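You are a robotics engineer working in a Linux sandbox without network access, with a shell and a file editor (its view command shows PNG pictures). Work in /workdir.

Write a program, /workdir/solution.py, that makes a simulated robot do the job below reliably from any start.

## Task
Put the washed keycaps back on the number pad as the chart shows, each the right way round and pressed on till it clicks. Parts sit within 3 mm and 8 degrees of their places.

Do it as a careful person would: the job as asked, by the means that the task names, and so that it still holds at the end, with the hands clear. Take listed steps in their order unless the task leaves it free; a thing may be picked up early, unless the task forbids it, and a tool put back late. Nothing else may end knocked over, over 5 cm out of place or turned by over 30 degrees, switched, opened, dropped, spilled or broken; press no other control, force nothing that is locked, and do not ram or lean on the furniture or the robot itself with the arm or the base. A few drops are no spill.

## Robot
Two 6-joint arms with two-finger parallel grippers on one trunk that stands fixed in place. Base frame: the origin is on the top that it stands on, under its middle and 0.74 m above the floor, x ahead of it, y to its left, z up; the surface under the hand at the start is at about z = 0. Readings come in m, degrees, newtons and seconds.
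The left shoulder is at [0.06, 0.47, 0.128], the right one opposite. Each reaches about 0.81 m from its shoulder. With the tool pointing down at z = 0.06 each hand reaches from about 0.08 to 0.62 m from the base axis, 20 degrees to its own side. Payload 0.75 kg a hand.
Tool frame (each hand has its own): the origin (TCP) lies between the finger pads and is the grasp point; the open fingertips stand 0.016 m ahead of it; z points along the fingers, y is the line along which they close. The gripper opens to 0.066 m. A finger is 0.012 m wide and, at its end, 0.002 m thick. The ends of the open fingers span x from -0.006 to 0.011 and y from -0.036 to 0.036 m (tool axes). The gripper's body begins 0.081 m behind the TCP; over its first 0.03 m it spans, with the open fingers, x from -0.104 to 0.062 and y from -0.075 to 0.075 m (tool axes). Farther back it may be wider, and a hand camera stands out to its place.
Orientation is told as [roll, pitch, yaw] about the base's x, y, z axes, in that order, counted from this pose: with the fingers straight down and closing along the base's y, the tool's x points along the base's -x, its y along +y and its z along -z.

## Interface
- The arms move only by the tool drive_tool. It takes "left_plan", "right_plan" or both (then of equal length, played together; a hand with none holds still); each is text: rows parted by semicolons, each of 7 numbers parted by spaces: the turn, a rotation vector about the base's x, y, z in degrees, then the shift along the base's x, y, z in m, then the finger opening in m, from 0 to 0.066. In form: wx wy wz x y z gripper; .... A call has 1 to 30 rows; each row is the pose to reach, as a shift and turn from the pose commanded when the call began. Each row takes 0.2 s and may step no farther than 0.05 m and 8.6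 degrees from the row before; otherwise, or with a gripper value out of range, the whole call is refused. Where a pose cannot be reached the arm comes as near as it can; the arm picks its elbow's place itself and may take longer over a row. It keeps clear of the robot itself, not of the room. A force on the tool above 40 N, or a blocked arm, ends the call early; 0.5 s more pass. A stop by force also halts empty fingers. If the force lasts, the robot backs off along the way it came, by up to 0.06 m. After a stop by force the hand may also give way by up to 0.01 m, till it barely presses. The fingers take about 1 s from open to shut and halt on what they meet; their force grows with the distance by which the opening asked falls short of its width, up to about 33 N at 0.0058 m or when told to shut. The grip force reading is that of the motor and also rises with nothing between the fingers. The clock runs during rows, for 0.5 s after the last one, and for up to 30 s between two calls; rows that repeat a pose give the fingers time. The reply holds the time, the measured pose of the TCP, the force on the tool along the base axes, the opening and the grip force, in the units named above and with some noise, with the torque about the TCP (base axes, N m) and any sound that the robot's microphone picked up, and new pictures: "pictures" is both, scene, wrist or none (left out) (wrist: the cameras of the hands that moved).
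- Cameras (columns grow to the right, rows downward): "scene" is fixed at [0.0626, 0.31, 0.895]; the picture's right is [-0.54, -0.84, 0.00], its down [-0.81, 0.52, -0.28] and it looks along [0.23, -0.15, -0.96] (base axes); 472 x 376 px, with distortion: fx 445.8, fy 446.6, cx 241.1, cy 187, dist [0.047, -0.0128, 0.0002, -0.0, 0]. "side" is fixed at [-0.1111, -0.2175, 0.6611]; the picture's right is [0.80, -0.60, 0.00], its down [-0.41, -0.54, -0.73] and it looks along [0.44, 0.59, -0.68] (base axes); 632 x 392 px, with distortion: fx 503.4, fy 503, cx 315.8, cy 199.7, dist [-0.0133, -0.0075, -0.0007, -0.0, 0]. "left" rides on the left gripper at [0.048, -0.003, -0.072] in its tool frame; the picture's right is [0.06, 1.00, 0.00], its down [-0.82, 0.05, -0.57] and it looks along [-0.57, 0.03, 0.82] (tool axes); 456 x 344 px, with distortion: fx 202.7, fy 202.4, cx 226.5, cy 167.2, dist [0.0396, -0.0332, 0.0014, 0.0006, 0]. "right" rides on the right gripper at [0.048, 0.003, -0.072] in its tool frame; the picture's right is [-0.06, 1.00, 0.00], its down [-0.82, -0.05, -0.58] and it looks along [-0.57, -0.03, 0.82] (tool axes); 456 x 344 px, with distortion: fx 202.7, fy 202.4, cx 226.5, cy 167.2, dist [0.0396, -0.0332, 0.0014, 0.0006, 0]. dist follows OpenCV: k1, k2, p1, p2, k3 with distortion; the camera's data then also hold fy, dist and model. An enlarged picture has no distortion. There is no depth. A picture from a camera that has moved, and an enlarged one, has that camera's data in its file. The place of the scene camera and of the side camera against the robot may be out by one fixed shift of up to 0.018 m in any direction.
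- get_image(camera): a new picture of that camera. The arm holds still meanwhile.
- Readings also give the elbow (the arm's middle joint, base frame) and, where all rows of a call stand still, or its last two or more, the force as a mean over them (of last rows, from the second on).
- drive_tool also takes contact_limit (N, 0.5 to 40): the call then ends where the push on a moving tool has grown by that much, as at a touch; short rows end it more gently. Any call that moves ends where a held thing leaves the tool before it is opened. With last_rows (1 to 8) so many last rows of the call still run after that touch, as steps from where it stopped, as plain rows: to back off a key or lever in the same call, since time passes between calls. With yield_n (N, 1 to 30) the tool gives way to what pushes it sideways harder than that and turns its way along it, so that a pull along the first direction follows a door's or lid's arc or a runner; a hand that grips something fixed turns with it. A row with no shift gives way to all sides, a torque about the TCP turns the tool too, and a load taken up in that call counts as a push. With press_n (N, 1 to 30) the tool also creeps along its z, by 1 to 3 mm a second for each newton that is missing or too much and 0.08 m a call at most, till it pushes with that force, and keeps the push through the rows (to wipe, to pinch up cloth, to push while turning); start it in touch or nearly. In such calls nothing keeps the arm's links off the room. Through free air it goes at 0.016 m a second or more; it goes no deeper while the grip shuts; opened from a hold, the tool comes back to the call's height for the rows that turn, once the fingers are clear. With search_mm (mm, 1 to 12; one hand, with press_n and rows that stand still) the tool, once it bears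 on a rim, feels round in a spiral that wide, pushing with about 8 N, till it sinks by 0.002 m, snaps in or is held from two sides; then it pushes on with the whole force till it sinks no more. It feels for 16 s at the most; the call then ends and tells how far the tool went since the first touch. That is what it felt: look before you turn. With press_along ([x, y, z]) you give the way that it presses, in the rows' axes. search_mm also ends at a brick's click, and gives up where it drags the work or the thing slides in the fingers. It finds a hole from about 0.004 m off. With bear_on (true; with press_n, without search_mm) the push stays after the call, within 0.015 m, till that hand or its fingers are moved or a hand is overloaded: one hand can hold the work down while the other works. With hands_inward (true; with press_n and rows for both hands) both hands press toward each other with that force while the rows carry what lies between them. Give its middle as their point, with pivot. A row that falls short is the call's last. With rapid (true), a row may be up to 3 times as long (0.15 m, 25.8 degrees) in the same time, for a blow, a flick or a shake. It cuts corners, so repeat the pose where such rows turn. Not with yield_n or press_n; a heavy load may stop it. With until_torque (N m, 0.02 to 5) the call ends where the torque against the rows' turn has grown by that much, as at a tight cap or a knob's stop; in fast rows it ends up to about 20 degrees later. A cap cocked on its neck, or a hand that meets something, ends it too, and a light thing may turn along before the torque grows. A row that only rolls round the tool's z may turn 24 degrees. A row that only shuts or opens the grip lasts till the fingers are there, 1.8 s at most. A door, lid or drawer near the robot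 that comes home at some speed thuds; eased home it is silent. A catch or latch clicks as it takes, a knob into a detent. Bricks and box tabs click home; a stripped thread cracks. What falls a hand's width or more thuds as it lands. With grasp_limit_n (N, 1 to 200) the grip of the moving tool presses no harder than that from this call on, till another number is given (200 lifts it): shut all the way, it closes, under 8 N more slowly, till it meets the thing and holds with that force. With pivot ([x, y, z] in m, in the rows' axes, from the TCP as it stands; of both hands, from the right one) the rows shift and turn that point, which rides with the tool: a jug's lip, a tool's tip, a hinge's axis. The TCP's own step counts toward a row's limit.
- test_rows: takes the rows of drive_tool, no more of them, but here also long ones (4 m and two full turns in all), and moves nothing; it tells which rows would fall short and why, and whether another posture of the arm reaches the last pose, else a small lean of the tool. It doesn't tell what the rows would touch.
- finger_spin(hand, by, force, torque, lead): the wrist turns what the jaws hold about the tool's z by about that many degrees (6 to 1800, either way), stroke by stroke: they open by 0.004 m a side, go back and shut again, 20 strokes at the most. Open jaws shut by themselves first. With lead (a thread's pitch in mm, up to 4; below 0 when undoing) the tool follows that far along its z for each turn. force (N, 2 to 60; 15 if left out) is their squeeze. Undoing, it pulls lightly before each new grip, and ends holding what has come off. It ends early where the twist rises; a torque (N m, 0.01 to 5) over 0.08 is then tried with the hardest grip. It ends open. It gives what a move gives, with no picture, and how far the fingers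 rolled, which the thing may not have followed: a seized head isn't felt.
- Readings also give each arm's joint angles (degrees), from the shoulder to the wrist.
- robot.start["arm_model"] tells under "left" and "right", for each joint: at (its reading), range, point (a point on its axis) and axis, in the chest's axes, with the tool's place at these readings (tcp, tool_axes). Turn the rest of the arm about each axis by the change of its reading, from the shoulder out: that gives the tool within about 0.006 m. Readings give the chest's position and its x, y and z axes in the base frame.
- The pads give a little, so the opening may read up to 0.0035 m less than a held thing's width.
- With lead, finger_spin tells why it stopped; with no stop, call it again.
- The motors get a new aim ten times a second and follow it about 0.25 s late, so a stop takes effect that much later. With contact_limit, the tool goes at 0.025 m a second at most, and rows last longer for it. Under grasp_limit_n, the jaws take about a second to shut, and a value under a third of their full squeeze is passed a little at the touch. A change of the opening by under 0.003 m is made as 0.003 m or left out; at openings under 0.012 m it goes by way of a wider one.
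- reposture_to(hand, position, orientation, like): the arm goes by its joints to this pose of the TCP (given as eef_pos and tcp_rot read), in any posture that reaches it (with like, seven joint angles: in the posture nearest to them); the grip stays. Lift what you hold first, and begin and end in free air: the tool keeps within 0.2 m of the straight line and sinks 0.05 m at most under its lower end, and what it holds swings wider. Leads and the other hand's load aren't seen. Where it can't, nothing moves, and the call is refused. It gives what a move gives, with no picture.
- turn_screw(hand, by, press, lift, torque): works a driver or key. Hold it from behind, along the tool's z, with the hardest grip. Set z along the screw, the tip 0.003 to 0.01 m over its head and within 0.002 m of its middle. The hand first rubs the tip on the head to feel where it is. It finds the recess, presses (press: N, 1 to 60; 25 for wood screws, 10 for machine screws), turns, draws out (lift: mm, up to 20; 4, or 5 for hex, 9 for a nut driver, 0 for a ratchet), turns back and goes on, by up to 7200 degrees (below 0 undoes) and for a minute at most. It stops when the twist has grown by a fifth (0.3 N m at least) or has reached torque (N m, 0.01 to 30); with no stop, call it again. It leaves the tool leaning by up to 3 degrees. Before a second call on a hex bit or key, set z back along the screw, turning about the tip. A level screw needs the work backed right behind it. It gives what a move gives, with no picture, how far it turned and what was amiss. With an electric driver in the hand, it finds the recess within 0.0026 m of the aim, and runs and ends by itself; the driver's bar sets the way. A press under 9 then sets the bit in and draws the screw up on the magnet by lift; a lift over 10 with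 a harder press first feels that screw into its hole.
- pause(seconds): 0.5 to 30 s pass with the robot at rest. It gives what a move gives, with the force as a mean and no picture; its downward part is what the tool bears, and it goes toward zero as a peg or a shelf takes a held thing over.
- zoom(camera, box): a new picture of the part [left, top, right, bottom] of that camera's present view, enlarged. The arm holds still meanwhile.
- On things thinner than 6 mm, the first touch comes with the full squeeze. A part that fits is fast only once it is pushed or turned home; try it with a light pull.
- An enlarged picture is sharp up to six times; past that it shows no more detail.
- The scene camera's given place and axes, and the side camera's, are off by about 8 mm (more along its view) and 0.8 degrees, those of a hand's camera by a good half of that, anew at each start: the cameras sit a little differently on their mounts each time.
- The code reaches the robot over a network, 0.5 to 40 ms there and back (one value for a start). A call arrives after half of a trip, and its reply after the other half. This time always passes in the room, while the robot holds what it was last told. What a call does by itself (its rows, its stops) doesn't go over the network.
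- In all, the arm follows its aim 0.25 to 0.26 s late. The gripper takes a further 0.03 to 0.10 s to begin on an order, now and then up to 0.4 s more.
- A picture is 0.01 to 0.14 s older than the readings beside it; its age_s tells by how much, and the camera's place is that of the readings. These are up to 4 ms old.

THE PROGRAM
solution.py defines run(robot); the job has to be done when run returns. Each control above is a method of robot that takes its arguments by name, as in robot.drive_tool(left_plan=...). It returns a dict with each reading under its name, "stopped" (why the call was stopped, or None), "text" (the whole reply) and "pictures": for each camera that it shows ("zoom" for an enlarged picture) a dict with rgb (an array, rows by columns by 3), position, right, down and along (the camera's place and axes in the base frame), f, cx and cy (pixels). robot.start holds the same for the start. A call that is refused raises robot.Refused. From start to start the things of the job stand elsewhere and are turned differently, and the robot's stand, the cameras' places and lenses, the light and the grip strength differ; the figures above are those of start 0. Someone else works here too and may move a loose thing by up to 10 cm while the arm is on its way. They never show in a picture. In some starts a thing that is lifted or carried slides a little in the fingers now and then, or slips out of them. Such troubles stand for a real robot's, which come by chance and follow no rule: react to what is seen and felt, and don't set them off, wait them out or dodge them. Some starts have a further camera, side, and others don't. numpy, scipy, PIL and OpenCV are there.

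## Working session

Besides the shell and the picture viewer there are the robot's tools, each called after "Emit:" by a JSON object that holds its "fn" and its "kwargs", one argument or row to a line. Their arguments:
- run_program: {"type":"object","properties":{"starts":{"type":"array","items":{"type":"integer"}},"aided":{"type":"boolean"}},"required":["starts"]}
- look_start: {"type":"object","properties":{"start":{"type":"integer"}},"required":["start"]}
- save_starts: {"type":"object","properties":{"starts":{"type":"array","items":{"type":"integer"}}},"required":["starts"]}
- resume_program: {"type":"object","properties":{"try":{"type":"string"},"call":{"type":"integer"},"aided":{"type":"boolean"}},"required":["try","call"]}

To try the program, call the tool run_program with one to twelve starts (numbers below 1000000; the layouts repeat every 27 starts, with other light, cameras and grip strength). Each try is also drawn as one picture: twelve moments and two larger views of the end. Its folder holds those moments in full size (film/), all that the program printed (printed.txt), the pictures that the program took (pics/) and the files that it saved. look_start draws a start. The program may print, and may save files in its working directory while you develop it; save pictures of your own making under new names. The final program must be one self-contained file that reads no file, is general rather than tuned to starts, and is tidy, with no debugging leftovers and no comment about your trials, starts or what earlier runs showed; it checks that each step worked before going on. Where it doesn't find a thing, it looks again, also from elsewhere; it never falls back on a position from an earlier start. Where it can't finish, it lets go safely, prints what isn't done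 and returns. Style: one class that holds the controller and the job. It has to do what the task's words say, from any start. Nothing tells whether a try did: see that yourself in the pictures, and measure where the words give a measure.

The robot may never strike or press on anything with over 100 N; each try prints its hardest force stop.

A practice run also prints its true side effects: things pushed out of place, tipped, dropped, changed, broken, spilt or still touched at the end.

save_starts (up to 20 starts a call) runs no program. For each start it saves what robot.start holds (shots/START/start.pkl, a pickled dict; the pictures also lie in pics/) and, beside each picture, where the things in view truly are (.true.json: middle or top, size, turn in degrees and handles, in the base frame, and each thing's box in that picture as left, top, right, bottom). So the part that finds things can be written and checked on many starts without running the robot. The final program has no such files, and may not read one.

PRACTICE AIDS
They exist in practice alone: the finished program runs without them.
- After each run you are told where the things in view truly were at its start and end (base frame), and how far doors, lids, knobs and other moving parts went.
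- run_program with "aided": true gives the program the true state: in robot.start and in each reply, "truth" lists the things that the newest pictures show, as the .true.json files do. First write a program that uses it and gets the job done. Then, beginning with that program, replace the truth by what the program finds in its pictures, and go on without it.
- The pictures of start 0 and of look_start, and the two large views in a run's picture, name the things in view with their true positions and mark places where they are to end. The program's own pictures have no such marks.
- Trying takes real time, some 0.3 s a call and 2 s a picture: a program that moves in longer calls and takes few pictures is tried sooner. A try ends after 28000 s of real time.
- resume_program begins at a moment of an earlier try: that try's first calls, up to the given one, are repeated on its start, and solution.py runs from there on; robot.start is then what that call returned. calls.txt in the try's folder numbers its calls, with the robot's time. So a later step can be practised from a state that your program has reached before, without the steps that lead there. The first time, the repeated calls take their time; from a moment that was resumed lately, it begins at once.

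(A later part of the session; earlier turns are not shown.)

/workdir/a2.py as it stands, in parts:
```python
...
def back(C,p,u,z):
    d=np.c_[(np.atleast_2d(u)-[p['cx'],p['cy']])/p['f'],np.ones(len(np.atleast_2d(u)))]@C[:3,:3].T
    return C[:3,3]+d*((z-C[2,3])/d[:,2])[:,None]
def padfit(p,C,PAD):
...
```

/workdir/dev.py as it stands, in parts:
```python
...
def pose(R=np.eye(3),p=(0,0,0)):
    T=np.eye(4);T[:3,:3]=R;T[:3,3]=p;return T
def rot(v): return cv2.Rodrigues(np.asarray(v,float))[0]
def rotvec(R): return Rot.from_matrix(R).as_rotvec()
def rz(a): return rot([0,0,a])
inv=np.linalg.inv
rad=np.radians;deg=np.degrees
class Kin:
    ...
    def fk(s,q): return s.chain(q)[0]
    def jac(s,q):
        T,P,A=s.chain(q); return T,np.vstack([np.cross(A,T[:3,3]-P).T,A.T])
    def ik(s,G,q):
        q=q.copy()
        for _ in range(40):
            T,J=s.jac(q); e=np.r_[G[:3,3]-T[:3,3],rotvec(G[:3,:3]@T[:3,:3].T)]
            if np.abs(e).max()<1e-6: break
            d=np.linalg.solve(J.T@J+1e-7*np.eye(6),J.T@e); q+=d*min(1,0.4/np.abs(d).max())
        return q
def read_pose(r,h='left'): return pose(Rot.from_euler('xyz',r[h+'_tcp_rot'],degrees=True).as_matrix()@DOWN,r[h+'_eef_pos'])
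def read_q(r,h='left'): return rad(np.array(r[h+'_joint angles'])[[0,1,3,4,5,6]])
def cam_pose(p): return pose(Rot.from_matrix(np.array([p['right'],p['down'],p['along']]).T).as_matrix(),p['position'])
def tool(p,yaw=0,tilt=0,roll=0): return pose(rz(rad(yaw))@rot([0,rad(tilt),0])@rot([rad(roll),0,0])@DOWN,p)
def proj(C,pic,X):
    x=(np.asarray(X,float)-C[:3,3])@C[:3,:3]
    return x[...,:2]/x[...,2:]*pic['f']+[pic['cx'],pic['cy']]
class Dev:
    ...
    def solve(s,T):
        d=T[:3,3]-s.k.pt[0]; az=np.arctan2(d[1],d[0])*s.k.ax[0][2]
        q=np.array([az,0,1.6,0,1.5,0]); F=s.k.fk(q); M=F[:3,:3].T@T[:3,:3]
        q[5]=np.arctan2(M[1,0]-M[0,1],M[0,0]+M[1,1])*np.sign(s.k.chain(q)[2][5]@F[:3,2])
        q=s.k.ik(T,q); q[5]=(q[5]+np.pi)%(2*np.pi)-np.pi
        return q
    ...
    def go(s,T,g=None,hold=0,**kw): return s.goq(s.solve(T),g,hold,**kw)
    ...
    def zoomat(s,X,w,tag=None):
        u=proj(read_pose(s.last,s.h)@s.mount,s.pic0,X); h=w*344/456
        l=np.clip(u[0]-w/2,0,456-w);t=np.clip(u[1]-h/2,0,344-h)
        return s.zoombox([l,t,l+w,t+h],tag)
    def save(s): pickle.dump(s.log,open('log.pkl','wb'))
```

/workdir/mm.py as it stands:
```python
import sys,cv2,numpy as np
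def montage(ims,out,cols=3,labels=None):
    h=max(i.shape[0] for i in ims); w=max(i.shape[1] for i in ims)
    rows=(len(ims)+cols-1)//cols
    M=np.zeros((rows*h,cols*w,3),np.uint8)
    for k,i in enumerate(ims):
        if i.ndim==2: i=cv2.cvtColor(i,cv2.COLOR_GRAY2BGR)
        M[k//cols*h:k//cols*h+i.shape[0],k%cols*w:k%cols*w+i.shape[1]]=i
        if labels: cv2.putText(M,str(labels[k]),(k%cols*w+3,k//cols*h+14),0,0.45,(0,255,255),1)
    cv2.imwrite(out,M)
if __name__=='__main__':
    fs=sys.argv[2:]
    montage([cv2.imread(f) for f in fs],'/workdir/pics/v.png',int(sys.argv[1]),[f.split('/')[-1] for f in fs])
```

View /workdir/pics/v.png

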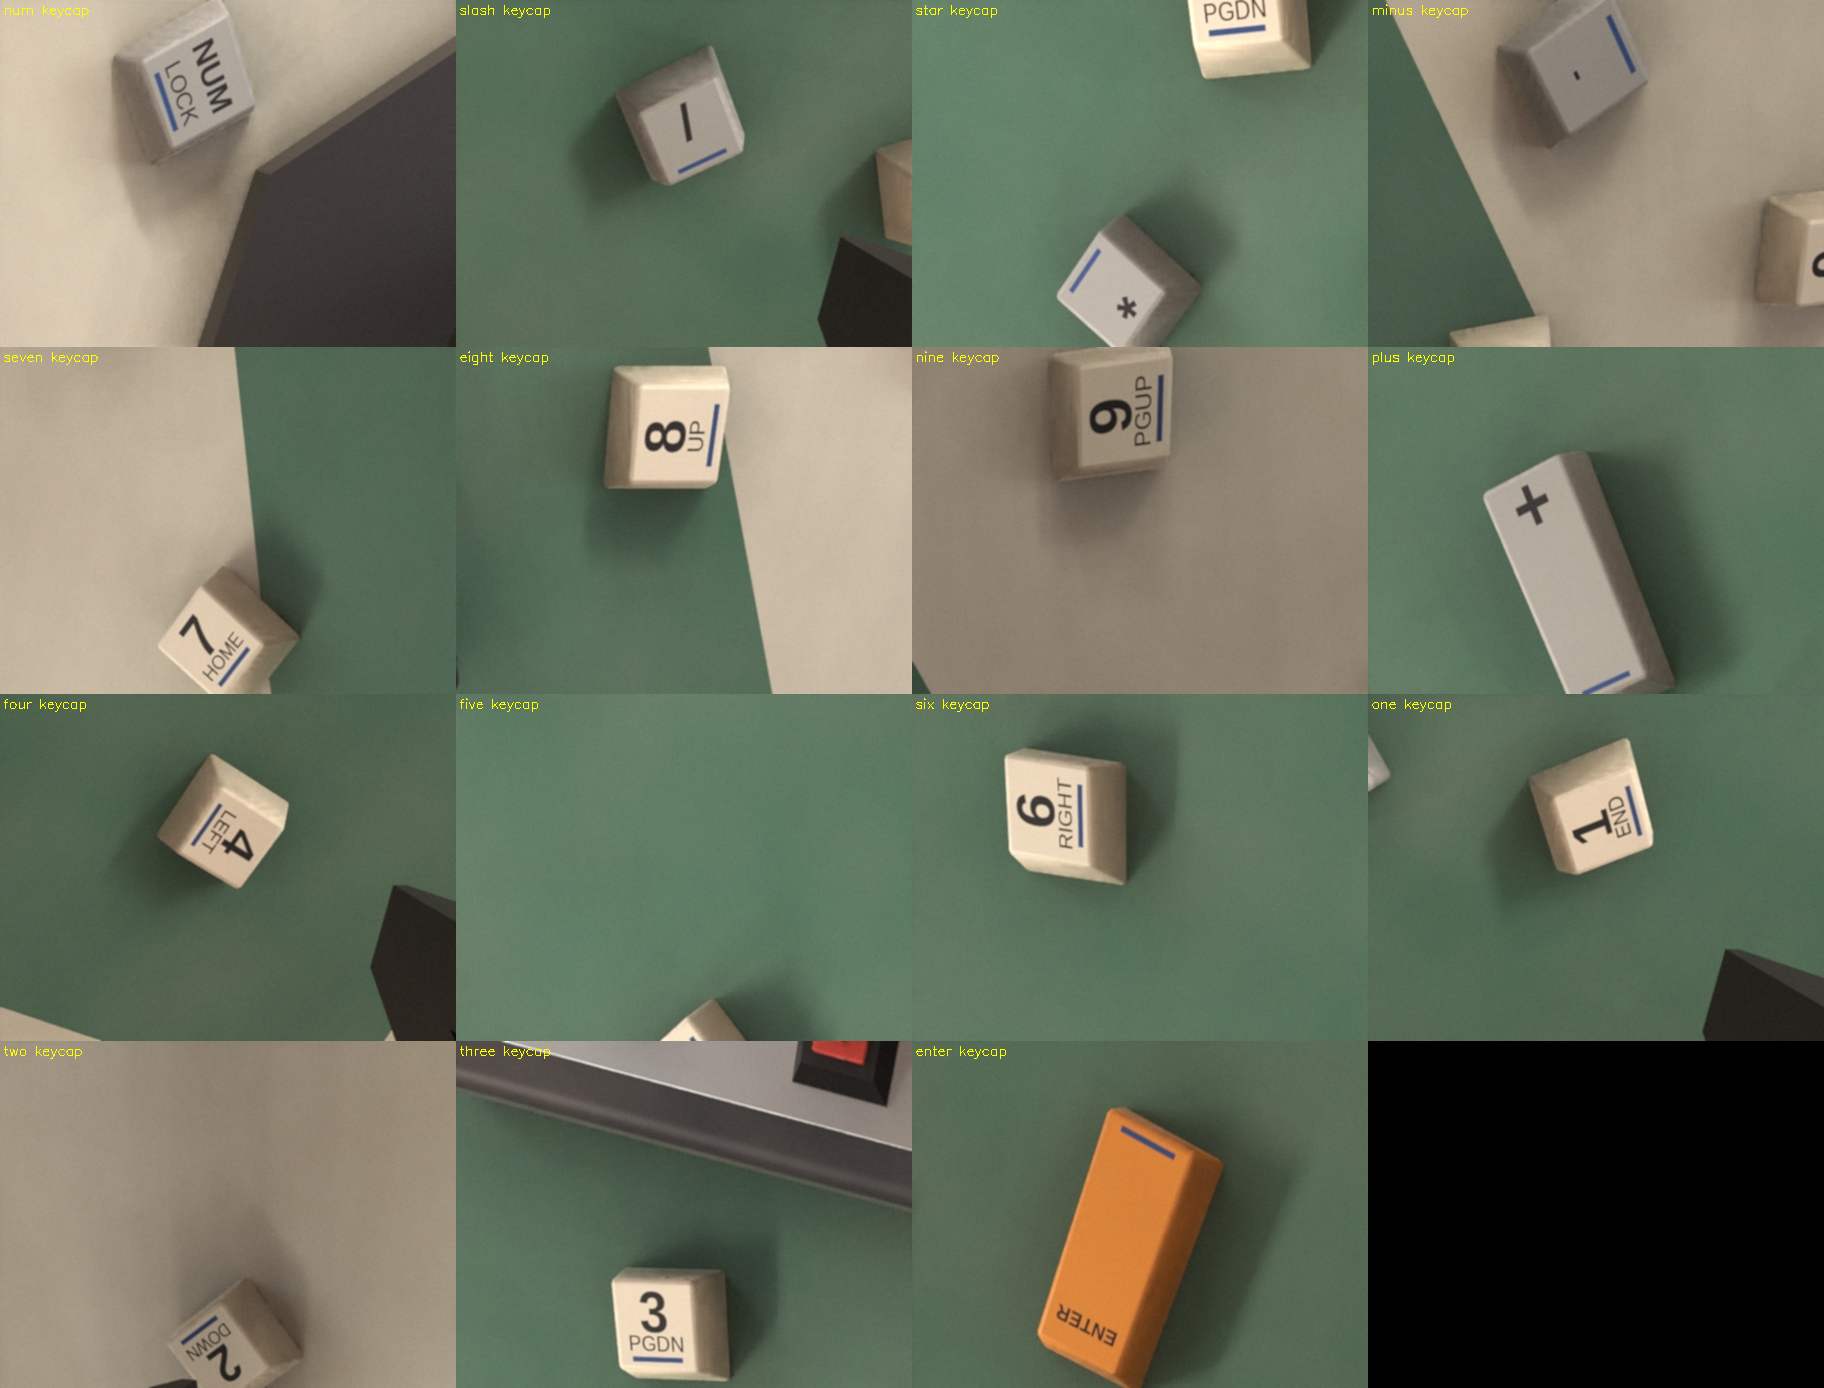

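View /workdir/pics/w.png

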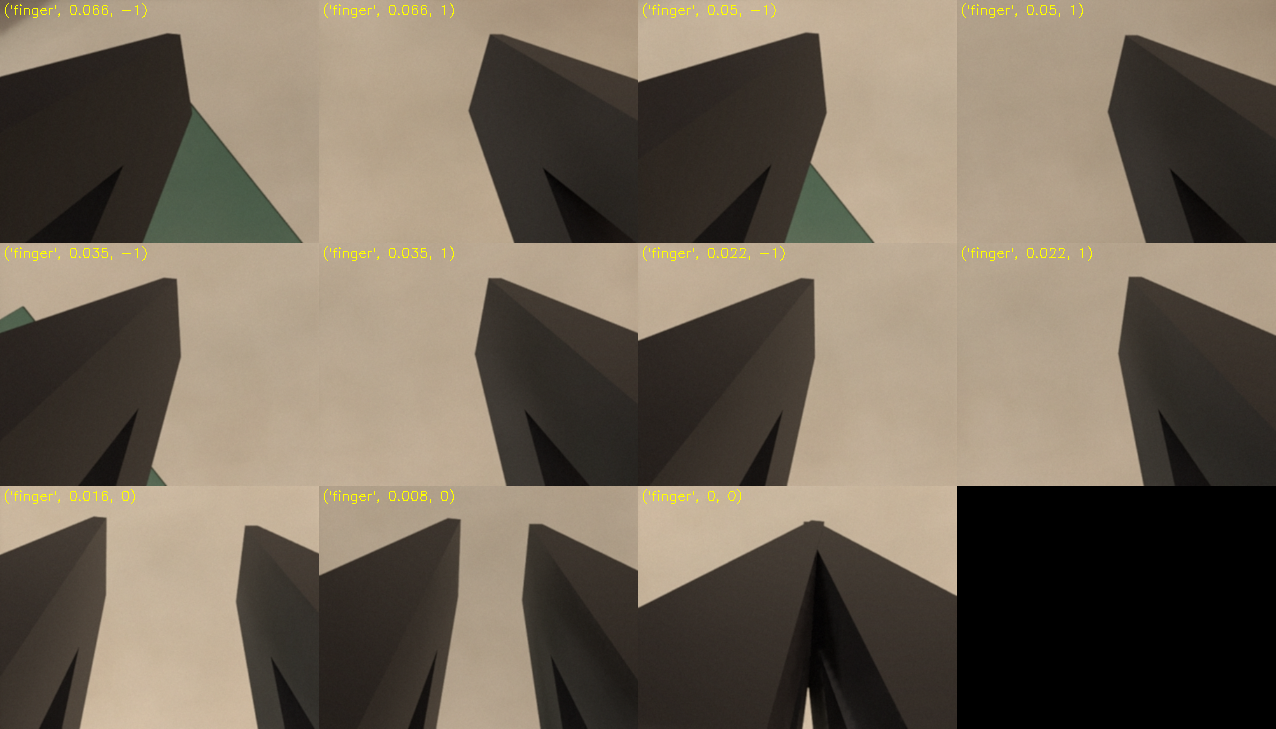

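```bash
cd /workdir; cat > a4.py <<'E'
from dev import *
from scipy.optimize import least_squares
np.set_printoptions(suppress=True,linewidth=200,precision=2)
L=pickle.load(open('runs/004_start1/log.pkl','rb')); st=L[0][1]; k=Kin(st,'left')
D=[]
for e in L:
    if e[0]!='zoom': continue
    r=e[2]; q=k.ik(read_pose(r),read_q(r)); T,J=k.jac(q); D.append((q,e[4],J,np.r_[r['left_ft_force'],r['left_ft_torque']],T))
def dq(x,d):
    G=pose(d[1][:3,:3]@rot(x[9:12]),d[1][:3,3]+x[6:9]); T=d[4]
    return np.linalg.solve(d[2],np.r_[G[:3,3]-T[:3,3],rotvec(G[:3,:3]@T[:3,:3].T)])
def f(x): return np.concatenate([(np.linalg.solve(d[2].T,-x[:6]*dq(x,d))-d[3]+x[12:])/np.r_[[.5]*3,[.03]*3] for d in D])
r=least_squares(f,np.r_[[50]*6,[0]*12]); print(r.x[:6],r.x[6:9]*1e3,deg(r.x[9:12]),r.x[12:],r.fun.reshape(-1,6).std(0))
for a,d in list(zip(D,D[1:]))[:25]: print(deg(d[0]-a[0]).round(0),deg(dq(r.x,d)),-d[2].T@(d[3]-r.x[12:]))
E
python3 a4.py
```

```text
[ 1.58  4.31  9.78  0.5  -5.91 -0.91] [ 3.24 -0.65  5.25] [ 0.15  1.4  -0.12] [ 0.69 -0.56 -0.05  0.07  0.07 -0.  ] [3.11 3.1  1.6  2.06 2.07 1.19]
[ 18. -20.  39. -12. -53. 124.] [-0.57 -1.83  0.39  1.47 -1.67 -1.26] [ 0.24  0.07  0.88 -0.03  0.54 -0.05]
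[   5.   32.  -49.  -12.   48. -169.] [ 0.31  1.35 -3.54 -0.88  2.98 -0.1 ] [ 0.29 -0.37 -1.55 -0.01 -0.79  0.01]
[  7. -34.  44.   2. -39. -38.] [ 1.09 -0.54 -1.1  -2.15  1.08  1.94] [ 0.06  0.08  0.77  0.09  0.45 -0.03]
[ 18.  -2.   7. -17. -15. -58.] [ 0.35 -1.56  0.37 -2.35 -0.99  1.69] [ 0.03 -0.05  0.51  0.05  0.35 -0.04]
[ -7.   3. -20.  15.  31. 182.] [-1.61  0.83 -2.42  1.84  1.51 -1.54] [-0.29 -0.06 -0.94 -0.18 -0.47 -0.01]
[  -3.   -2.   21.   -9.  -22. -168.] [ 0.62 -1.24 -0.03 -2.16 -0.42  1.63] [-0.21  0.15  0.78 -0.09  0.41 -0.03]
[ -7.  11. -26.  14.  26. 183.] [-1.45  0.48 -2.19  2.    1.35 -1.11] [-0.13 -0.3  -1.15 -0.03 -0.43 -0.01]
[  17.    6.   -9.  -24.    3. -140.] [ 0.53  0.58 -1.79 -2.14  1.27  0.34] [ 0.08 -0.01 -0.66 -0.23 -0.36 -0.06]
[-10. -33.  34.  27. -19.  32.] [ 0.1   0.9  -2.01 -0.76  1.8   1.04] [-0.03 -0.05  0.68  0.02  0.5  -0.01]
[  1.  35. -44. -20.  26. -20.] [ 0.69  0.9  -2.35 -1.94  1.6   0.31] [ 0.26 -0.24 -1.3  -0.17 -0.69 -0.07]
[-40. -26.  56.  54. -47. 157.] [-1.22 -0.84  0.32  3.36 -0.54 -2.97] [ 0.11  0.01  0.67 -0.09  0.37  0.04]
[ 28.  19. -30. -31.  32.  53.] [-0.57 -1.1  -0.36  0.56 -1.14 -0.56] [-0.08 -0.3  -0.98 -0.06 -0.31 -0.02]
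[  4. -10.  17.  -8. -18. -43.] [-1.29 -1.51 -0.13  1.74 -0.61 -2.36] [ 0.11  0.23  0.71  0.06  0.4  -0.02]
[  17.   -1.  -15.  -13.   24. -192.] [ 0.92 -0.5  -1.16 -2.24  0.71  0.89] [ 0.04 -0.32 -0.56 -0.08  0.03 -0.01]
[-34. -12.  22.  33. -30. 226.] [-0.94 -1.51  0.35  1.64 -1.37 -1.01] [0.18 0.16 0.79 0.03 0.45 0.04]
[  22.   27.  -25.  -21.   15. -279.] [ 0.56 -0.76 -0.45 -1.77 -0.85  1.1 ] [ 0.31 -0.33 -1.12  0.11 -0.45 -0.  ]
[ -5.  -6.  -1.  -1.   3. 247.] [-1.44 -1.52 -1.15  1.7  -0.05 -1.52] [ 0.06 -0.23  0.02 -0.02  0.23 -0.04]
[-22.  13. -11.  24.  18. -68.] [-0.78  1.06 -2.53  1.38  2.21 -0.45] [-0.08  0.13 -0.99  0.17 -0.6   0.04]
[  20.   -5.    3.  -17.  -13. -147.] [ 0.72 -1.3  -0.9  -1.87  0.14  0.99] [-0.15  0.38  0.95 -0.13  0.47 -0.02]
[  2. -41.  34. -10. -23. -45.] [ 0.62 -1.09  0.32 -1.98 -1.75  1.67] [-0.1  -0.02  0.57 -0.03  0.43 -0.01]
[-11.   4.   3.  20.   4. 241.] [-2.33  0.36 -0.64  2.98  0.43 -3.55] [-0.23  0.41  0.53 -0.2   0.15  0.02]
[ -8.  45. -55.   5.  43. -69.] [-0.42  1.47 -3.38  1.    2.82  0.05] [-0.17 -0.24 -1.15  0.15 -0.53  0.02]
[  35.  -11.   13.  -25.  -22. -160.] [ 0.31 -1.83  0.19 -1.54 -1.22  0.55] [-0.27  0.33  1.03 -0.09  0.56 -0.03]
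[-19.   1.  -5.   4.  13.  60.] [ 0.36  0.48 -2.12 -1.46  1.59  0.73] [ 0.16 -0.29 -1.23  0.06 -0.53 -0.01]
[-16.  -7.  25.  25. -17. 134.] [-1.28 -0.2  -1.36  1.75  1.35 -1.14] [ 0.16 -0.09  0.73 -0.02  0.56  0.04]
```

```bash
cd /workdir; cat > a5.py <<'E'
from a2 import *
from mm import montage
L=pickle.load(open('runs/004_start1/log.pkl','rb')); st=L[0][1]; k=Kin(st,'left')
TR={t['name']:t for t in st['truth']};tr=TR['number pad']; PAD=pose(rz(rad(tr['yaw'])),tr['centre'][:2]+[0])
mount=inv(read_pose(st))@cam_pose(st['pictures']['left'])
V=[]
for e in L:
    if e[0]!='zoom' or e[3]!='pad': continue
    p,r=e[1],e[2]; C=cam_pose(p); q=k.ik(read_pose(r),read_q(r))
    Ct,idx,U,rms=padfit(p,C,PAD); V.append((q,0,C,Ct,idx,U,p,rms))
def toolT(x,q):
    T=pose(rot(x[15:18]),x[12:15])@k.fk(q+x[:6]); T[:3,:3]=rot(x[18:21])@T[:3,:3]; return T
def model(x,q): return toolT(x,q)@mount@pose(rot(x[9:12]),x[6:9])
sig=np.r_[[.04]*6,[.004]*3,[.01]*3,[.005]*3,[.01]*3,[.003]*3,.01]
def f(x):
    W=(S*[1+x[21],1+x[21],1])@PAD[:3,:3].T+PAD[:3,3]
    return np.concatenate([(proj(model(x,v[0]),v[6],W[v[4]])-v[5]).ravel()/v[6]['f']*200 for v in V]+[x/sig*.3])
r=least_squares(f,np.zeros(22),loss='soft_l1',x_scale=sig,max_nfev=15); x=r.x
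print('rms mm',np.sqrt(np.mean(r.fun[:-22]**2)),'off',deg(x[:6]),'mount',x[6:9]*1e3,deg(x[9:12]),'base',x[12:15]*1e3,deg(x[15:18]),deg(x[18:21]),'pitch',19.05*(1+x[21]))
pickle.dump(x,open('cal1.pkl','wb'))
M=mount@pose(rot(x[9:12]),x[6:9]); print(M[:3,3]*1e3)
L=pickle.load(open('runs/005_start1/log.pkl','rb'))
Z=[e for e in L if e[0]=='zoom']
# finger corners
obs={}
for e in Z:
    if e[3][0]!='finger' or e[3][1]==0: continue
    p=e[1]; g=p['rgb'][...,1].astype(np.float32); g=cv2.resize(g,None,fx=4,fy=4,interpolation=cv2.INTER_CUBIC)
    m=(g<(75 if e[3][1]>.04 and e[3][2]<0 else 105)).astype(np.uint8)
    for c in cv2.findContours(m,cv2.RETR_EXTERNAL,cv2.CHAIN_APPROX_NONE)[0]:
        if cv2.contourArea(c)<50000: continue
        a=(cv2.approxPolyDP(c,6,True)[:,0]+.5)/4-.5
        a=a[(a[:,0]>3)&(a[:,0]<452)&(a[:,1]<200)]
        s=e[3][2] or (1 if a[:,0].mean()>228 else -1)
        if len(a)!=3: print('skip',e[3],a); continue
        a=a[np.argsort(a[:,1])]; a[:2]=a[:2][np.argsort(a[:2,0]*s)]
        for i in range(3): obs.setdefault(i,[]).append((s,e[2]['left_gripper_width'],p,a[i]))
for i,o in obs.items():
    r=least_squares(lambda v:np.concatenate([proj(M,p,[v[0]+v[4]*s*g/2,v[3]+s*(g/2+v[1]),v[2]+v[5]*s*g/2])-a for s,g,p,a in o]),np.zeros(6))
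    print(i,r.x[:4]*1000,deg(r.x[4:]),r.fun.std())
ims=[];lab=[]
for e in Z:
    if e[3][0]!='cap': continue
    p,r=e[1],e[2]; C=model(x,k.ik(read_pose(r),read_q(r))); t=TR[e[3][1]]
    g=np.linspace(-.02,.02,201); X=np.stack(np.meshgrid(g,-g)+(np.zeros((201,201)),),-1)@rz(rad(t['yaw'])).T+[*t['centre'][:2],.012]
    u=proj(C,p,X).astype(np.float32); im=cv2.remap(p['rgb'],u[...,0],u[...,1],cv2.INTER_LINEAR)[:,:,::-1].copy()
    cv2.rectangle(im,(65,65),(135,135),(0,0,255),1); ims.append(im); lab.append(e[3][1])
montage(ims,'pics/v.png',5,lab)
E
python3 a5.py
```

```text
rms mm 0.14591203231099678 off [-0.63 -0.1   0.22 -0.44  3.2  -3.53] mount [-0.95 -0.28 -2.53] [-0.05 -0.13  0.17] base [ 6.82 -0.05 -5.87] [ 0.19 -0.04 -0.68] [ 0.09 -0.02 -0.25] pitch 19.07209911595103
[ 48.48  -4.17 -74.04]
skip ('finger', 0.066, -1) [[271.12 145.88]
 [255.62  49.38]
 [237.38  47.88]
 [273.38 165.62]
 [274.12 153.38]]
skip ('finger', 0.035, -1) [[251.38  51.12]
 [230.88  50.12]
 [ 51.62 110.88]
 [ 32.88  90.62]
 [257.62 162.12]]
0 [ 8.48 -0.01 15.62  0.04] [-0.14  0.38] 0.4463245863684286
1 [ 8.56  1.44 15.51  0.05] [-0.08  0.37] 0.6651514939653486
2 [-1.39 -0.12 15.4   0.13] [-0.23  0.51] 0.5600820059473027
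```

View /workdir/pics/v.png

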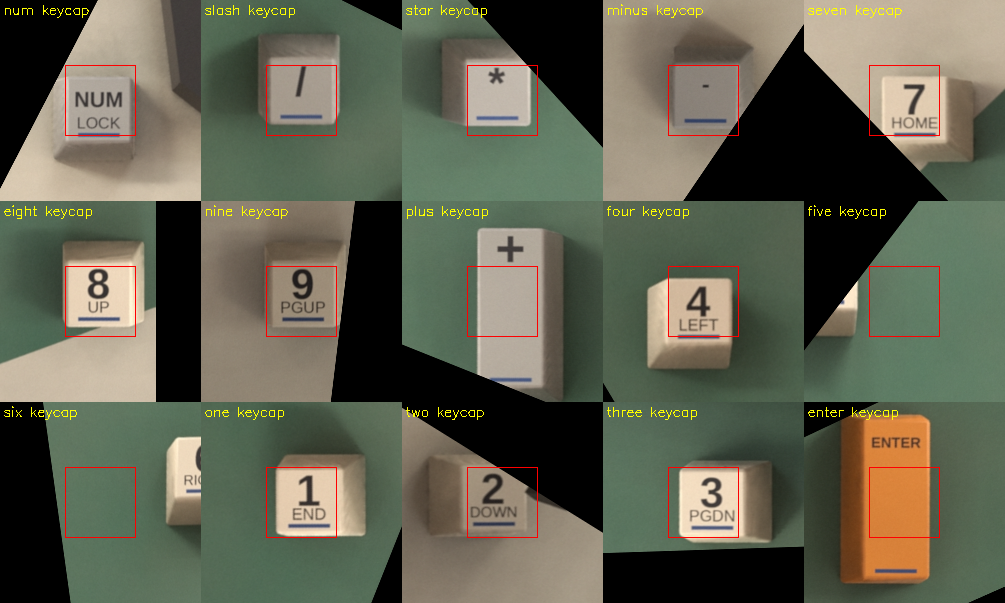

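```bash
cd /workdir; cat > a6.py <<'E'
from dev import *
np.set_printoptions(suppress=True,linewidth=200,precision=1)
L=pickle.load(open('runs/005_start1/log.pkl','rb')); st=L[0][1]; k=Kin(st,'left')
for e in L:
    if e[0]=='zoom' and e[3][0]=='cap':
        r=e[2]; M=inv(read_pose(r))@cam_pose(e[1]); print(e[3][1][:5],r['time'],M[:3,3]*1000,deg(read_q(r)),deg(k.ik(read_pose(r),read_q(r))-read_q(r)),deg(k.ik(e[4],read_q(r))-read_q(r)),[t['centre'] for t in r['truth'] if t['name']==e[3][1]])
E
python3 a6.py; cat runs/005_start1/printed.txt
```

```text
num k 19.9 [ 47.4  -3.6 -72.1] [ 42.5 -42.4 150.5   6.   66.1  96.9] [ 0.  0. -0. -0. -0.  0.] [  4.2 -11.9   9.4   4.3   1.2  27.3] [[0.106, 0.35, 0.006]]
slash 23.1 [ 47.9  -3.6 -72. ] [ 19.8  -7.2 125.7   4.5  55.8 118.8] [ 0.  -0.   0.  -0.   0.   0.1] [-2.7 -8.3 12.5  5.4 -7.7 17.5] [[0.316, 0.352, 0.006]]
star  29.7 [ 47.1  -1.9 -72.3] [ 54.5  27.1  78.3   0.6  83.4 -27.5] [-0.  -0.1  0.   0.  -0.  -0. ] [ 3.8 -2.9  8.3 -0.6 -2.1 27.4] [[0.267, 0.133, 0.006]]
minus 35.2 [ 47.4  -3.9 -72.1] [ 53.4 -12.  130.4   5.4  56.4 111.3] [ 0.  -0.1 -0.   0.  -0.  -0. ] [ 3.8 -7.4 11.2  4.5 -7.7 24.4] [[0.169, 0.231, 0.006]]
seven 40.9 [ 47.3  -2.2 -72.3] [ 61.9  13.2  99.8   0.3  75.9 -28.9] [-0.   0.  -0.   0.  -0.  -0.1] [ 5.5 -1.3  5.9 -0.3 -1.4 28.8] [[0.184, 0.171, 0.006]]
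eight 46.8 [ 47.5  -3.6 -72.2] [ 43.7 -15.2 133.3   5.3  56.5 111.9] [-0. -0. -0.  0. -0. -0.] [ 2.4 -8.2 11.5  4.7 -6.8 23. ] [[0.199, 0.27, 0.006]]
nine  49.1 [ 47.5  -3.7 -72.3] [ 50.8 -23.2 139.7   5.7  58.1 108. ] [ 0.  -0.1  0.  -0.1 -0.   0.1] [ 4.5 -8.  10.4  4.3 -5.6 25.4] [[0.144, 0.278, 0.006]]
plus  54.0 [ 47.1  -2.3 -72.4] [ 30.   43.1  49.9   0.8  96.  -24.7] [ 0.  -0.1  0.1 -0.  -0.  -0. ] [ 1.3 -7.  16.5 -0.8 -6.4 24.6] [[0.449, 0.233, 0.006]]
four  60.1 [ 48.3  -3.5 -72. ] [ 10.1 -25.3 141.2   4.   58.  119.8] [ 0.  -0.1 -0.  -0.   0.   0. ] [ -8.2 -11.1  11.8   6.   -3.   12.3] [[0.243, 0.422, 0.006]]
five  66.8 [ 47.1  -2.2 -72. ] [ 48.6  62.   15.    0.8 112.4 -25.9] [ 0.  0.  0.  0.  0. -0.] [  2.7 -15.6  32.7  -0.8 -14.4  25.8] [[0.369, 0.083, 0.006]]
six k 69.3 [ 47.   -2.3 -72.1] [ 48.3  34.6  67.3   0.7  87.9 -27.2] [-0.   0.  -0.   0.   0.1  0. ] [ 3.2 -5.9 11.7 -0.7 -3.6 27.1] [[0.321, 0.141, 0.006]]
one k 75.7 [ 47.8  -3.8 -72.1] [ 22.  -15.5 133.6   4.6  56.1 116.7] [ 0.1 -0.1 -0.  -0.  -0.   0.1] [-2.5 -9.2 12.1  5.4 -6.1 18. ] [[0.268, 0.355, 0.006]]
two k 82.6 [ 47.4  -1.6 -72.2] [ 77.   13.2  99.6   0.2  76.1 -30.2] [ 0.1  0.  -0.   0.   0.1  0.1] [ 6.7  0.4  3.6 -0.2 -0.8 30.1] [[0.096, 0.138, 0.006]]
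three 85.9 [ 46.8  -1.7 -72.1] [ 49.   22.5  85.5   0.3  80.9 -27.5] [ 0.  -0.1  0.1 -0.1 -0.   0.1] [ 3.5 -3.   8.6 -0.3 -2.5 27.4] [[0.284, 0.177, 0.006]]
enter 89.2 [ 46.8  -2.6 -72.3] [ 20.9  25.2  81.3   0.7  82.1 -24.7] [ 0.  -0.1  0.1 -0.  -0.  -0.1] [ 0.9 -4.5 10.9 -0.7 -3.  24.6] [[0.409, 0.33, 0.006]]
```

```bash
cd /workdir; cat > a6.py <<'E'
from dev import *
from mm import montage
np.set_printoptions(suppress=True,linewidth=200,precision=1)
L=pickle.load(open('runs/005_start1/log.pkl','rb')); st=L[0][1]; k=Kin(st,'left')
ims=[]
base=set(st.keys())
for i,e in enumerate(L):
    if e[0]=='move':
        x={a:b for a,b in e[1].items() if a not in base and 'allow' not in a}
        if x: print(i,e[1]['time'],x)
    if e[0]=='zoom' and e[3][0]=='cap' and e[3][1][:3] in('fiv','six'):
        ims+=[L[i-1][1]['pictures']['left']['rgb'],e[1]['rgb'],L[i+1][1]['pictures']['left']['rgb']]
        for r in (L[i-1][1],L[i+1][1]): print(r['time'],r['left_eef_pos'],r['left_tcp_rot'],r['left_ft_force'],r['pictures']['left']['age_s'])
        print(e[1]['cx'],e[1]['cy'],e[1]['f'])
montage([i[:,:,::-1] for i in ims],'pics/v.png',3)
E
python3 a6.py
```

```text
2 4.9 {'left hand out of reach, approached as far as the arm can': "row 12 (row 12: the arm would meet the robot's body; short by 0.007 m and 1.0 degrees)"}
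5 6.7 {'left_mean force': [1.78, 0.82, -0.42], 'right_mean force': [0.52, 0.08, 0.13]}
8 8.5 {'left_mean force': [1.71, 1.01, -0.03], 'right_mean force': [0.25, 0.09, 0.07]}
11 10.2 {'left_mean force': [1.28, 0.65, -0.2], 'right_mean force': [0.59, 0.01, 0.21]}
14 12.0 {'left_mean force': [1.36, 0.55, -0.43], 'right_mean force': [0.24, 0.03, 0.26]}
16 13.8 {'left_mean force': [0.45, 0.16, -0.08], 'right_mean force': [0.46, 0.02, 0.05]}
18 15.6 {'left_mean force': [0.25, -0.05, 0.0], 'right_mean force': [0.19, 0.02, 0.2]}
21 19.9 {'left hand out of reach, approached as far as the arm can': "row 8 (row 8: the arm would meet the robot's body; short by 0.015 m and 8.0 degrees)"}
23 20.6 {'left_mean force': [6.52, -3.19, 3.72], 'right_mean force': [0.45, 0.09, -0.07]}
24 23.1 {'left_mean force': [-1.54, 1.03, 0.06], 'right_mean force': [0.0, 0.18, -0.35]}
26 23.9 {'left_mean force': [-1.98, 0.62, -0.32], 'right_mean force': [0.05, 0.27, 0.02]}
27 29.7 {'left_mean force': [-1.68, 2.13, 0.25], 'right_mean force': [0.32, 0.04, -0.13]}
29 30.4 {'left_mean force': [-1.47, 1.97, -0.16], 'right_mean force': [0.19, 0.37, 0.11]}
30 35.2 {'left_mean force': [1.34, -2.22, -0.14], 'right_mean force': [-0.15, 0.01, -0.09]}
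32 35.9 {'left_mean force': [1.63, -2.47, -0.12], 'right_mean force': [0.17, 0.01, -0.04]}
33 40.9 {'left_mean force': [-1.18, 2.83, -0.53], 'right_mean force': [0.2, 0.26, 0.03]}
35 41.6 {'left_mean force': [-0.3, 0.82, 0.5], 'right_mean force': [-0.15, 0.01, 0.05]}
36 46.8 {'left_mean force': [1.78, -1.74, 0.29], 'right_mean force': [0.18, -0.18, -0.1]}
38 47.5 {'left_mean force': [1.58, -1.84, 0.12], 'right_mean force': [-0.09, -0.06, -0.08]}
39 49.1 {'left_mean force': [1.14, -1.83, -0.02], 'right_mean force': [-0.1, -0.09, -0.06]}
41 49.8 {'left_mean force': [1.31, -1.68, -0.24], 'right_mean force': [0.22, -0.28, -0.01]}
42 54.0 {'left_mean force': [-5.61, 3.02, 1.01], 'right_mean force': [-0.13, -0.03, 0.21]}
44 54.8 {'left_mean force': [-6.83, 3.35, 0.86], 'right_mean force': [0.1, 0.16, -0.25]}
45 60.1 {'left_mean force': [2.13, -0.43, 0.46], 'right_mean force': [0.28, 0.06, -0.23]}
47 60.9 {'left_mean force': [2.09, -0.33, 0.43], 'right_mean force': [0.0, -0.2, -0.31]}
48 66.8 {'left_mean force': [-2.02, 2.01, 0.06], 'right_mean force': [-0.08, -0.15, 0.02]}
66.8 [0.4231, 0.0534, 0.0864] [-4.9, 8.1, -75.1] [-1.3, 1.3, 0.7] 0.035
67.6 [0.4218, 0.0551, 0.0824] [-5.3, 8.8, -75.2] [-5.2, 5.4, -1.7] 0.026
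458.4 711.4 930.9
50 67.6 {'left_mean force': [-3.97, 4.17, -0.58], 'right_mean force': [0.3, 0.07, -0.02]}
51 69.3 {'left_mean force': [3.45, -3.88, -0.6], 'right_mean force': [0.36, 0.21, -0.11]}
69.3 [0.3769, 0.1109, 0.0826] [-5.2, 8.4, -75.7] [3.3, -4.4, -0.2] 0.045
70.1 [0.3771, 0.1108, 0.0829] [-5.1, 8.3, -75.7] [3.8, -4.6, -1.2] 0.045
476.8 716.2 930.9
53 70.1 {'left_mean force': [3.69, -4.21, -0.23], 'right_mean force': [0.11, 0.0, -0.12]}
54 75.7 {'left_mean force': [2.51, -1.08, 0.45], 'right_mean force': [-0.03, 0.27, 0.04]}
56 76.4 {'left_mean force': [2.82, -1.01, 0.39], 'right_mean force': [-0.01, -0.01, -0.07]}
57 82.6 {'left_mean force': [-0.67, 3.41, -0.48], 'right_mean force': [-0.24, 0.19, 0.06]}
59 83.3 {'left_mean force': [-0.52, 3.0, -0.56], 'right_mean force': [-0.08, 0.12, -0.04]}
60 85.9 {'left_mean force': [-1.93, 2.33, -0.28], 'right_mean force': [-0.08, -0.08, 0.03]}
62 86.6 {'left_mean force': [-2.14, 2.78, -0.21], 'right_mean force': [0.19, 0.3, 0.14]}
63 89.2 {'left_mean force': [-3.56, 1.67, -0.7], 'right_mean force': [-0.12, -0.32, -0.04]}
65 89.9 {'left_mean force': [-3.33, 1.21, -0.26], 'right_mean force': [0.39, -0.1, -0.2]}
```

View /workdir/pics/v.png

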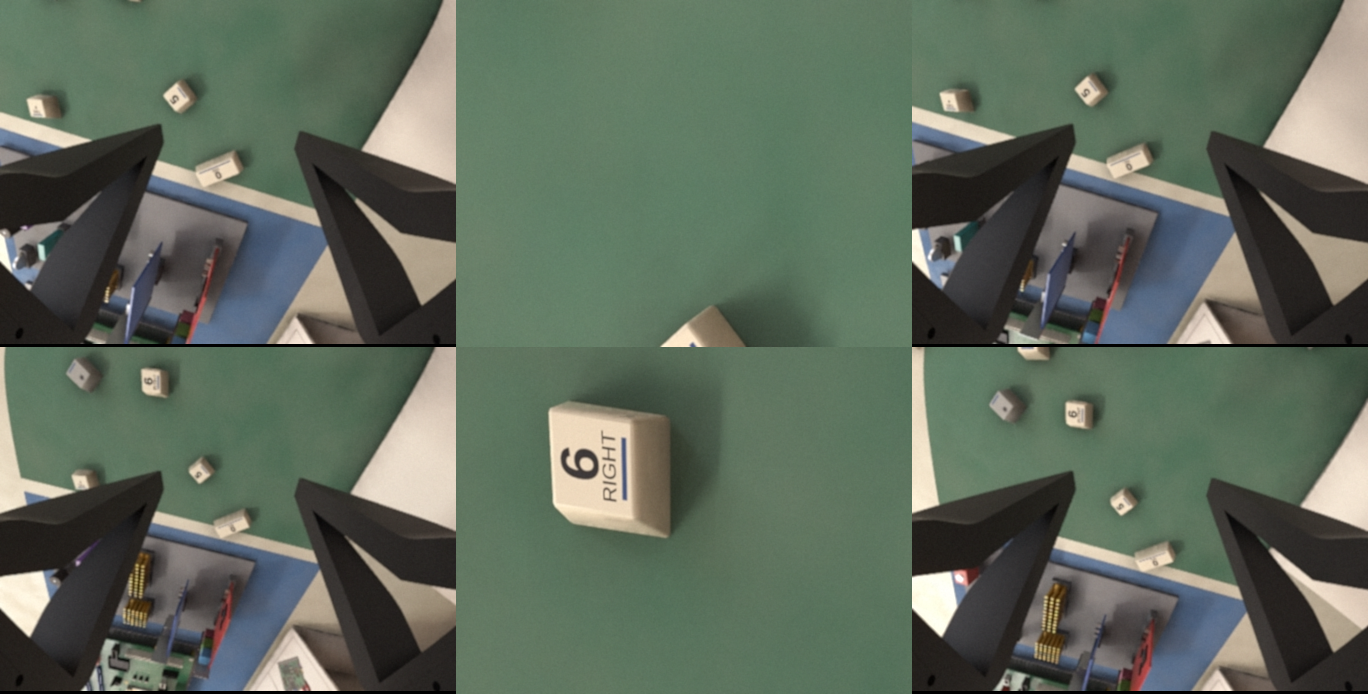

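```bash
cd /workdir; cat > a7.py <<'E'
from a2 import *
L=pickle.load(open('runs/005_start1/log.pkl','rb')); st=L[0][1]; k=Kin(st,'left'); x=pickle.load(open('cal1.pkl','rb'))
mount=inv(read_pose(st))@cam_pose(st['pictures']['left'])
def toolT(x,q):
    T=pose(rot(x[15:18]),x[12:15])@k.fk(q+x[:6]); T[:3,:3]=rot(x[18:21])@T[:3,:3]; return T
M=mount@pose(rot(x[9:12]),x[6:9])
P={}
for i,e in enumerate(L):
    if e[0]=='zoom' and e[3][0]=='cap': P[e[3][1][:3]]=(L[i-1][1],L[i+1][1])
def Q(r): return k.ik(read_pose(r),read_q(r))
def und(p,u): return cv2.undistortPoints(np.array(u,float)[:,None],np.array([[p['f'],0,p['cx']],[0,p['fy'],p['cy']],[0,0,1]]),p['dist'])[:,0]
N={'f':1,'cx':0,'cy':0}
ref=P['six'][1]; C=toolT(x,Q(ref))@M; p=ref['pictures']['left']
X=back(C,N,und(p,[(93,58),(167,67),(212,154),(242,209),(7,150)][:4]),.006); print(X*1000)
for nm,r,u,ii in [('six0',P['six'][0],[(83,27),(153,35),(201,123),(232,176)],[0,1,2,3])]:
    T=toolT(x,Q(r))
    s=least_squares(lambda v:(proj(T@pose(rot(v[3:]),v[:3])@M,N,X[ii])-und(p,u)).ravel()*200,np.zeros(6)); print(nm,s.x[:3]*1e3,deg(s.x[3:]),s.fun)
    Tt=T@pose(rot(s.x[3:]),s.x[:3]); print(deg(k.ik(Tt,Q(r))-k.ik(T,Q(r))))
E
python3 a7.py; ls runs/005_start1/film
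```

```text
[[267.55 137.14   6.  ]
 [321.93 145.02   6.  ]
 [367.61  90.46   6.  ]
 [406.29  46.4    6.  ]]
six0 [ -5.38  15.11 -17.65] [ 2.26 -7.93  1.23] [-0.03  0.29  0.01 -0.41  0.37  0.22 -0.4  -0.07]
[-3.45 -1.12 -1.28  5.65 -2.78 -4.44]
00_0s.png
01_7s.png
02_18s.png
03_23s.png
04_30s.png
05_41s.png
06_47s.png
07_60s.png
08_67s.png
09_76s.png
10_89s.png
11_90s.png
```

View /workdir/runs/005_start1/film/08_67s.png

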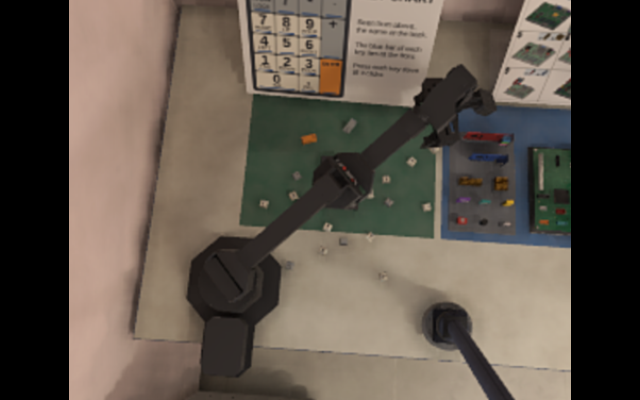

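```bash
cd /workdir; cat > solution.py <<'E'
import sys,time; sys.path.insert(0,'/workdir')
from dev import *
def run(robot):
    d=Dev(robot); c=np.array([.305,.25,.015])
    d.go(tool([0.3,0.25,0.15]))
    for rr in [.45,.52,.56,.59,.52,.6,.5,.4]:
        az=rad(-55)
        T=tool([.06+rr*np.cos(az),.47+rr*np.sin(az),.09],-55+135,0)
        r=d.go(T,hold=0)
        print(rr,r['time'],r['left_joint angles'],[a for a in r if 'reach' in a])
        for i in range(6):
            d.zoomat(c,200,('pad',rr,i))
            if i%2: d.last=robot.pause(seconds=.5)
            else: time.sleep(.2)
    d.save()
E
cat > a8.py <<'E'
from a2 import *
L=pickle.load(open(sys.argv[1]+'/log.pkl','rb')); st=L[0][1]; k=Kin(st,'left'); x=pickle.load(open('cal1.pkl','rb'))
mount=inv(read_pose(st))@cam_pose(st['pictures']['left'])
def toolT(x,q):
    T=pose(rot(x[15:18]),x[12:15])@k.fk(q+x[:6]); T[:3,:3]=rot(x[18:21])@T[:3,:3]; return T
M=mount@pose(rot(x[9:12]),x[6:9]); PAD=pose(rz(rad(-90)),[.305,.25,0])
for e in L:
    if e[0]!='zoom': continue
    p,r=e[1],e[2]; q=k.ik(read_pose(r),read_q(r)); C=toolT(x,q)@M
    try: Ct,idx,U,rms=padfit(p,C,PAD)
    except Exception: print(e[3],'fail'); continue
    E=inv(toolT(x,q))@Ct@inv(M); F=inv(read_pose(r))@cam_pose(p)@inv(mount)
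    print(e[3][1:],r['time'],len(idx),round(rms,2),E[:3,3]*1e3,deg(rotvec(E[:3,:3])),'cam-read',F[:3,3]*1e3,deg(rotvec(F[:3,:3])))
E
```

```text
(no output)
```

Emit:
{"fn": "run_program", "kwargs": {
  "starts": [1]
}}

```text
start 1: the program ran to its end; ended at 43 s after 81 calls; force stops 0; side effects: none; picture: runs/006_start1/film.png
truly, at the start (base frame, m): number pad middle [0.305, 0.25, 0.011], turned -90.0 degrees; num keycap middle [0.106, 0.35, 0.006], turned 83.0 degrees; slash keycap middle [0.316, 0.352, 0.006], turned -143.0 degrees; star keycap middle [0.267, 0.133, 0.006], turned -124.0 degrees; minus keycap middle [0.169, 0.231, 0.006], turned -86.0 degrees; seven keycap middle [0.184, 0.171, 0.006], turned 46.0 degrees; eight keycap middle [0.199, 0.27, 0.006], turned -110.0 degrees; nine keycap middle [0.144, 0.278, 0.006], turned -114.0 degrees; plus keycap middle [0.449, 0.233, 0.006], turned 57.0 degrees; four keycap middle [0.243, 0.422, 0.006], turned 80.0 degrees; five keycap middle [0.369, 0.083, 0.006], turned 143.0 degrees; six keycap middle [0.321, 0.141, 0.006], turned 97.0 degrees; one keycap middle [0.268, 0.355, 0.006], turned -62.0 degrees; two keycap middle [0.096, 0.138, 0.006], turned -164.0 degrees; three keycap middle [0.284, 0.177, 0.006], turned 12.0 degrees; enter keycap middle [0.409, 0.33, 0.006], turned -161.0 degrees
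truly, at the end (base frame, m): number pad middle [0.305, 0.25, 0.011], turned -90.0 degrees; num keycap middle [0.106, 0.35, 0.006], turned 83.0 degrees; slash keycap middle [0.316, 0.352, 0.006], turned -143.0 degrees; star keycap middle [0.267, 0.133, 0.006], turned -124.0 degrees; minus keycap middle [0.169, 0.231, 0.006], turned -86.0 degrees; seven keycap middle [0.184, 0.171, 0.006], turned 46.0 degrees; eight keycap middle [0.199, 0.27, 0.006], turned -110.0 degrees; nine keycap middle [0.144, 0.278, 0.006], turned -114.0 degrees; plus keycap middle [0.449, 0.233, 0.006], turned 57.0 degrees; four keycap middle [0.243, 0.422, 0.006], turned 80.0 degrees; five keycap middle [0.369, 0.083, 0.006], turned 143.0 degrees; six keycap middle [0.321, 0.141, 0.006], turned 97.0 degrees; one keycap middle [0.268, 0.355, 0.006], turned -62.0 degrees; two keycap middle [0.096, 0.138, 0.006], turned -164.0 degrees; three keycap middle [0.284, 0.177, 0.006], turned 12.0 degrees; enter keycap middle [0.409, 0.33, 0.006], turned -161.0 degrees
0.45 4.8 [55.2, 21.7, 0.0, 87.4, -0.5, 72.3, 134.9] []
0.52 9.7 [55.1, 36.4, 0.0, 63.2, -0.5, 81.8, 135.1] []
0.56 14.4 [55.0, 47.7, 0.0, 42.5, -0.5, 91.2, 135.0] []
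0.59 19.1 [55.0, 61.5, 0.0, 15.8, -0.4, 103.7, 135.1] []
0.52 24.1 [55.1, 38.2, 0.0, 62.2, -0.4, 82.4, 135.0] []
0.6 29.2 [55.0, 61.9, 0.0, 15.6, -0.4, 103.5, 135.0] []
0.5 34.3 [55.2, 33.8, 0.0, 69.4, -0.4, 79.6, 135.0] []
0.4 39.4 [55.3, 14.3, 0.0, 99.3, -0.4, 68.4, 135.2] []
```

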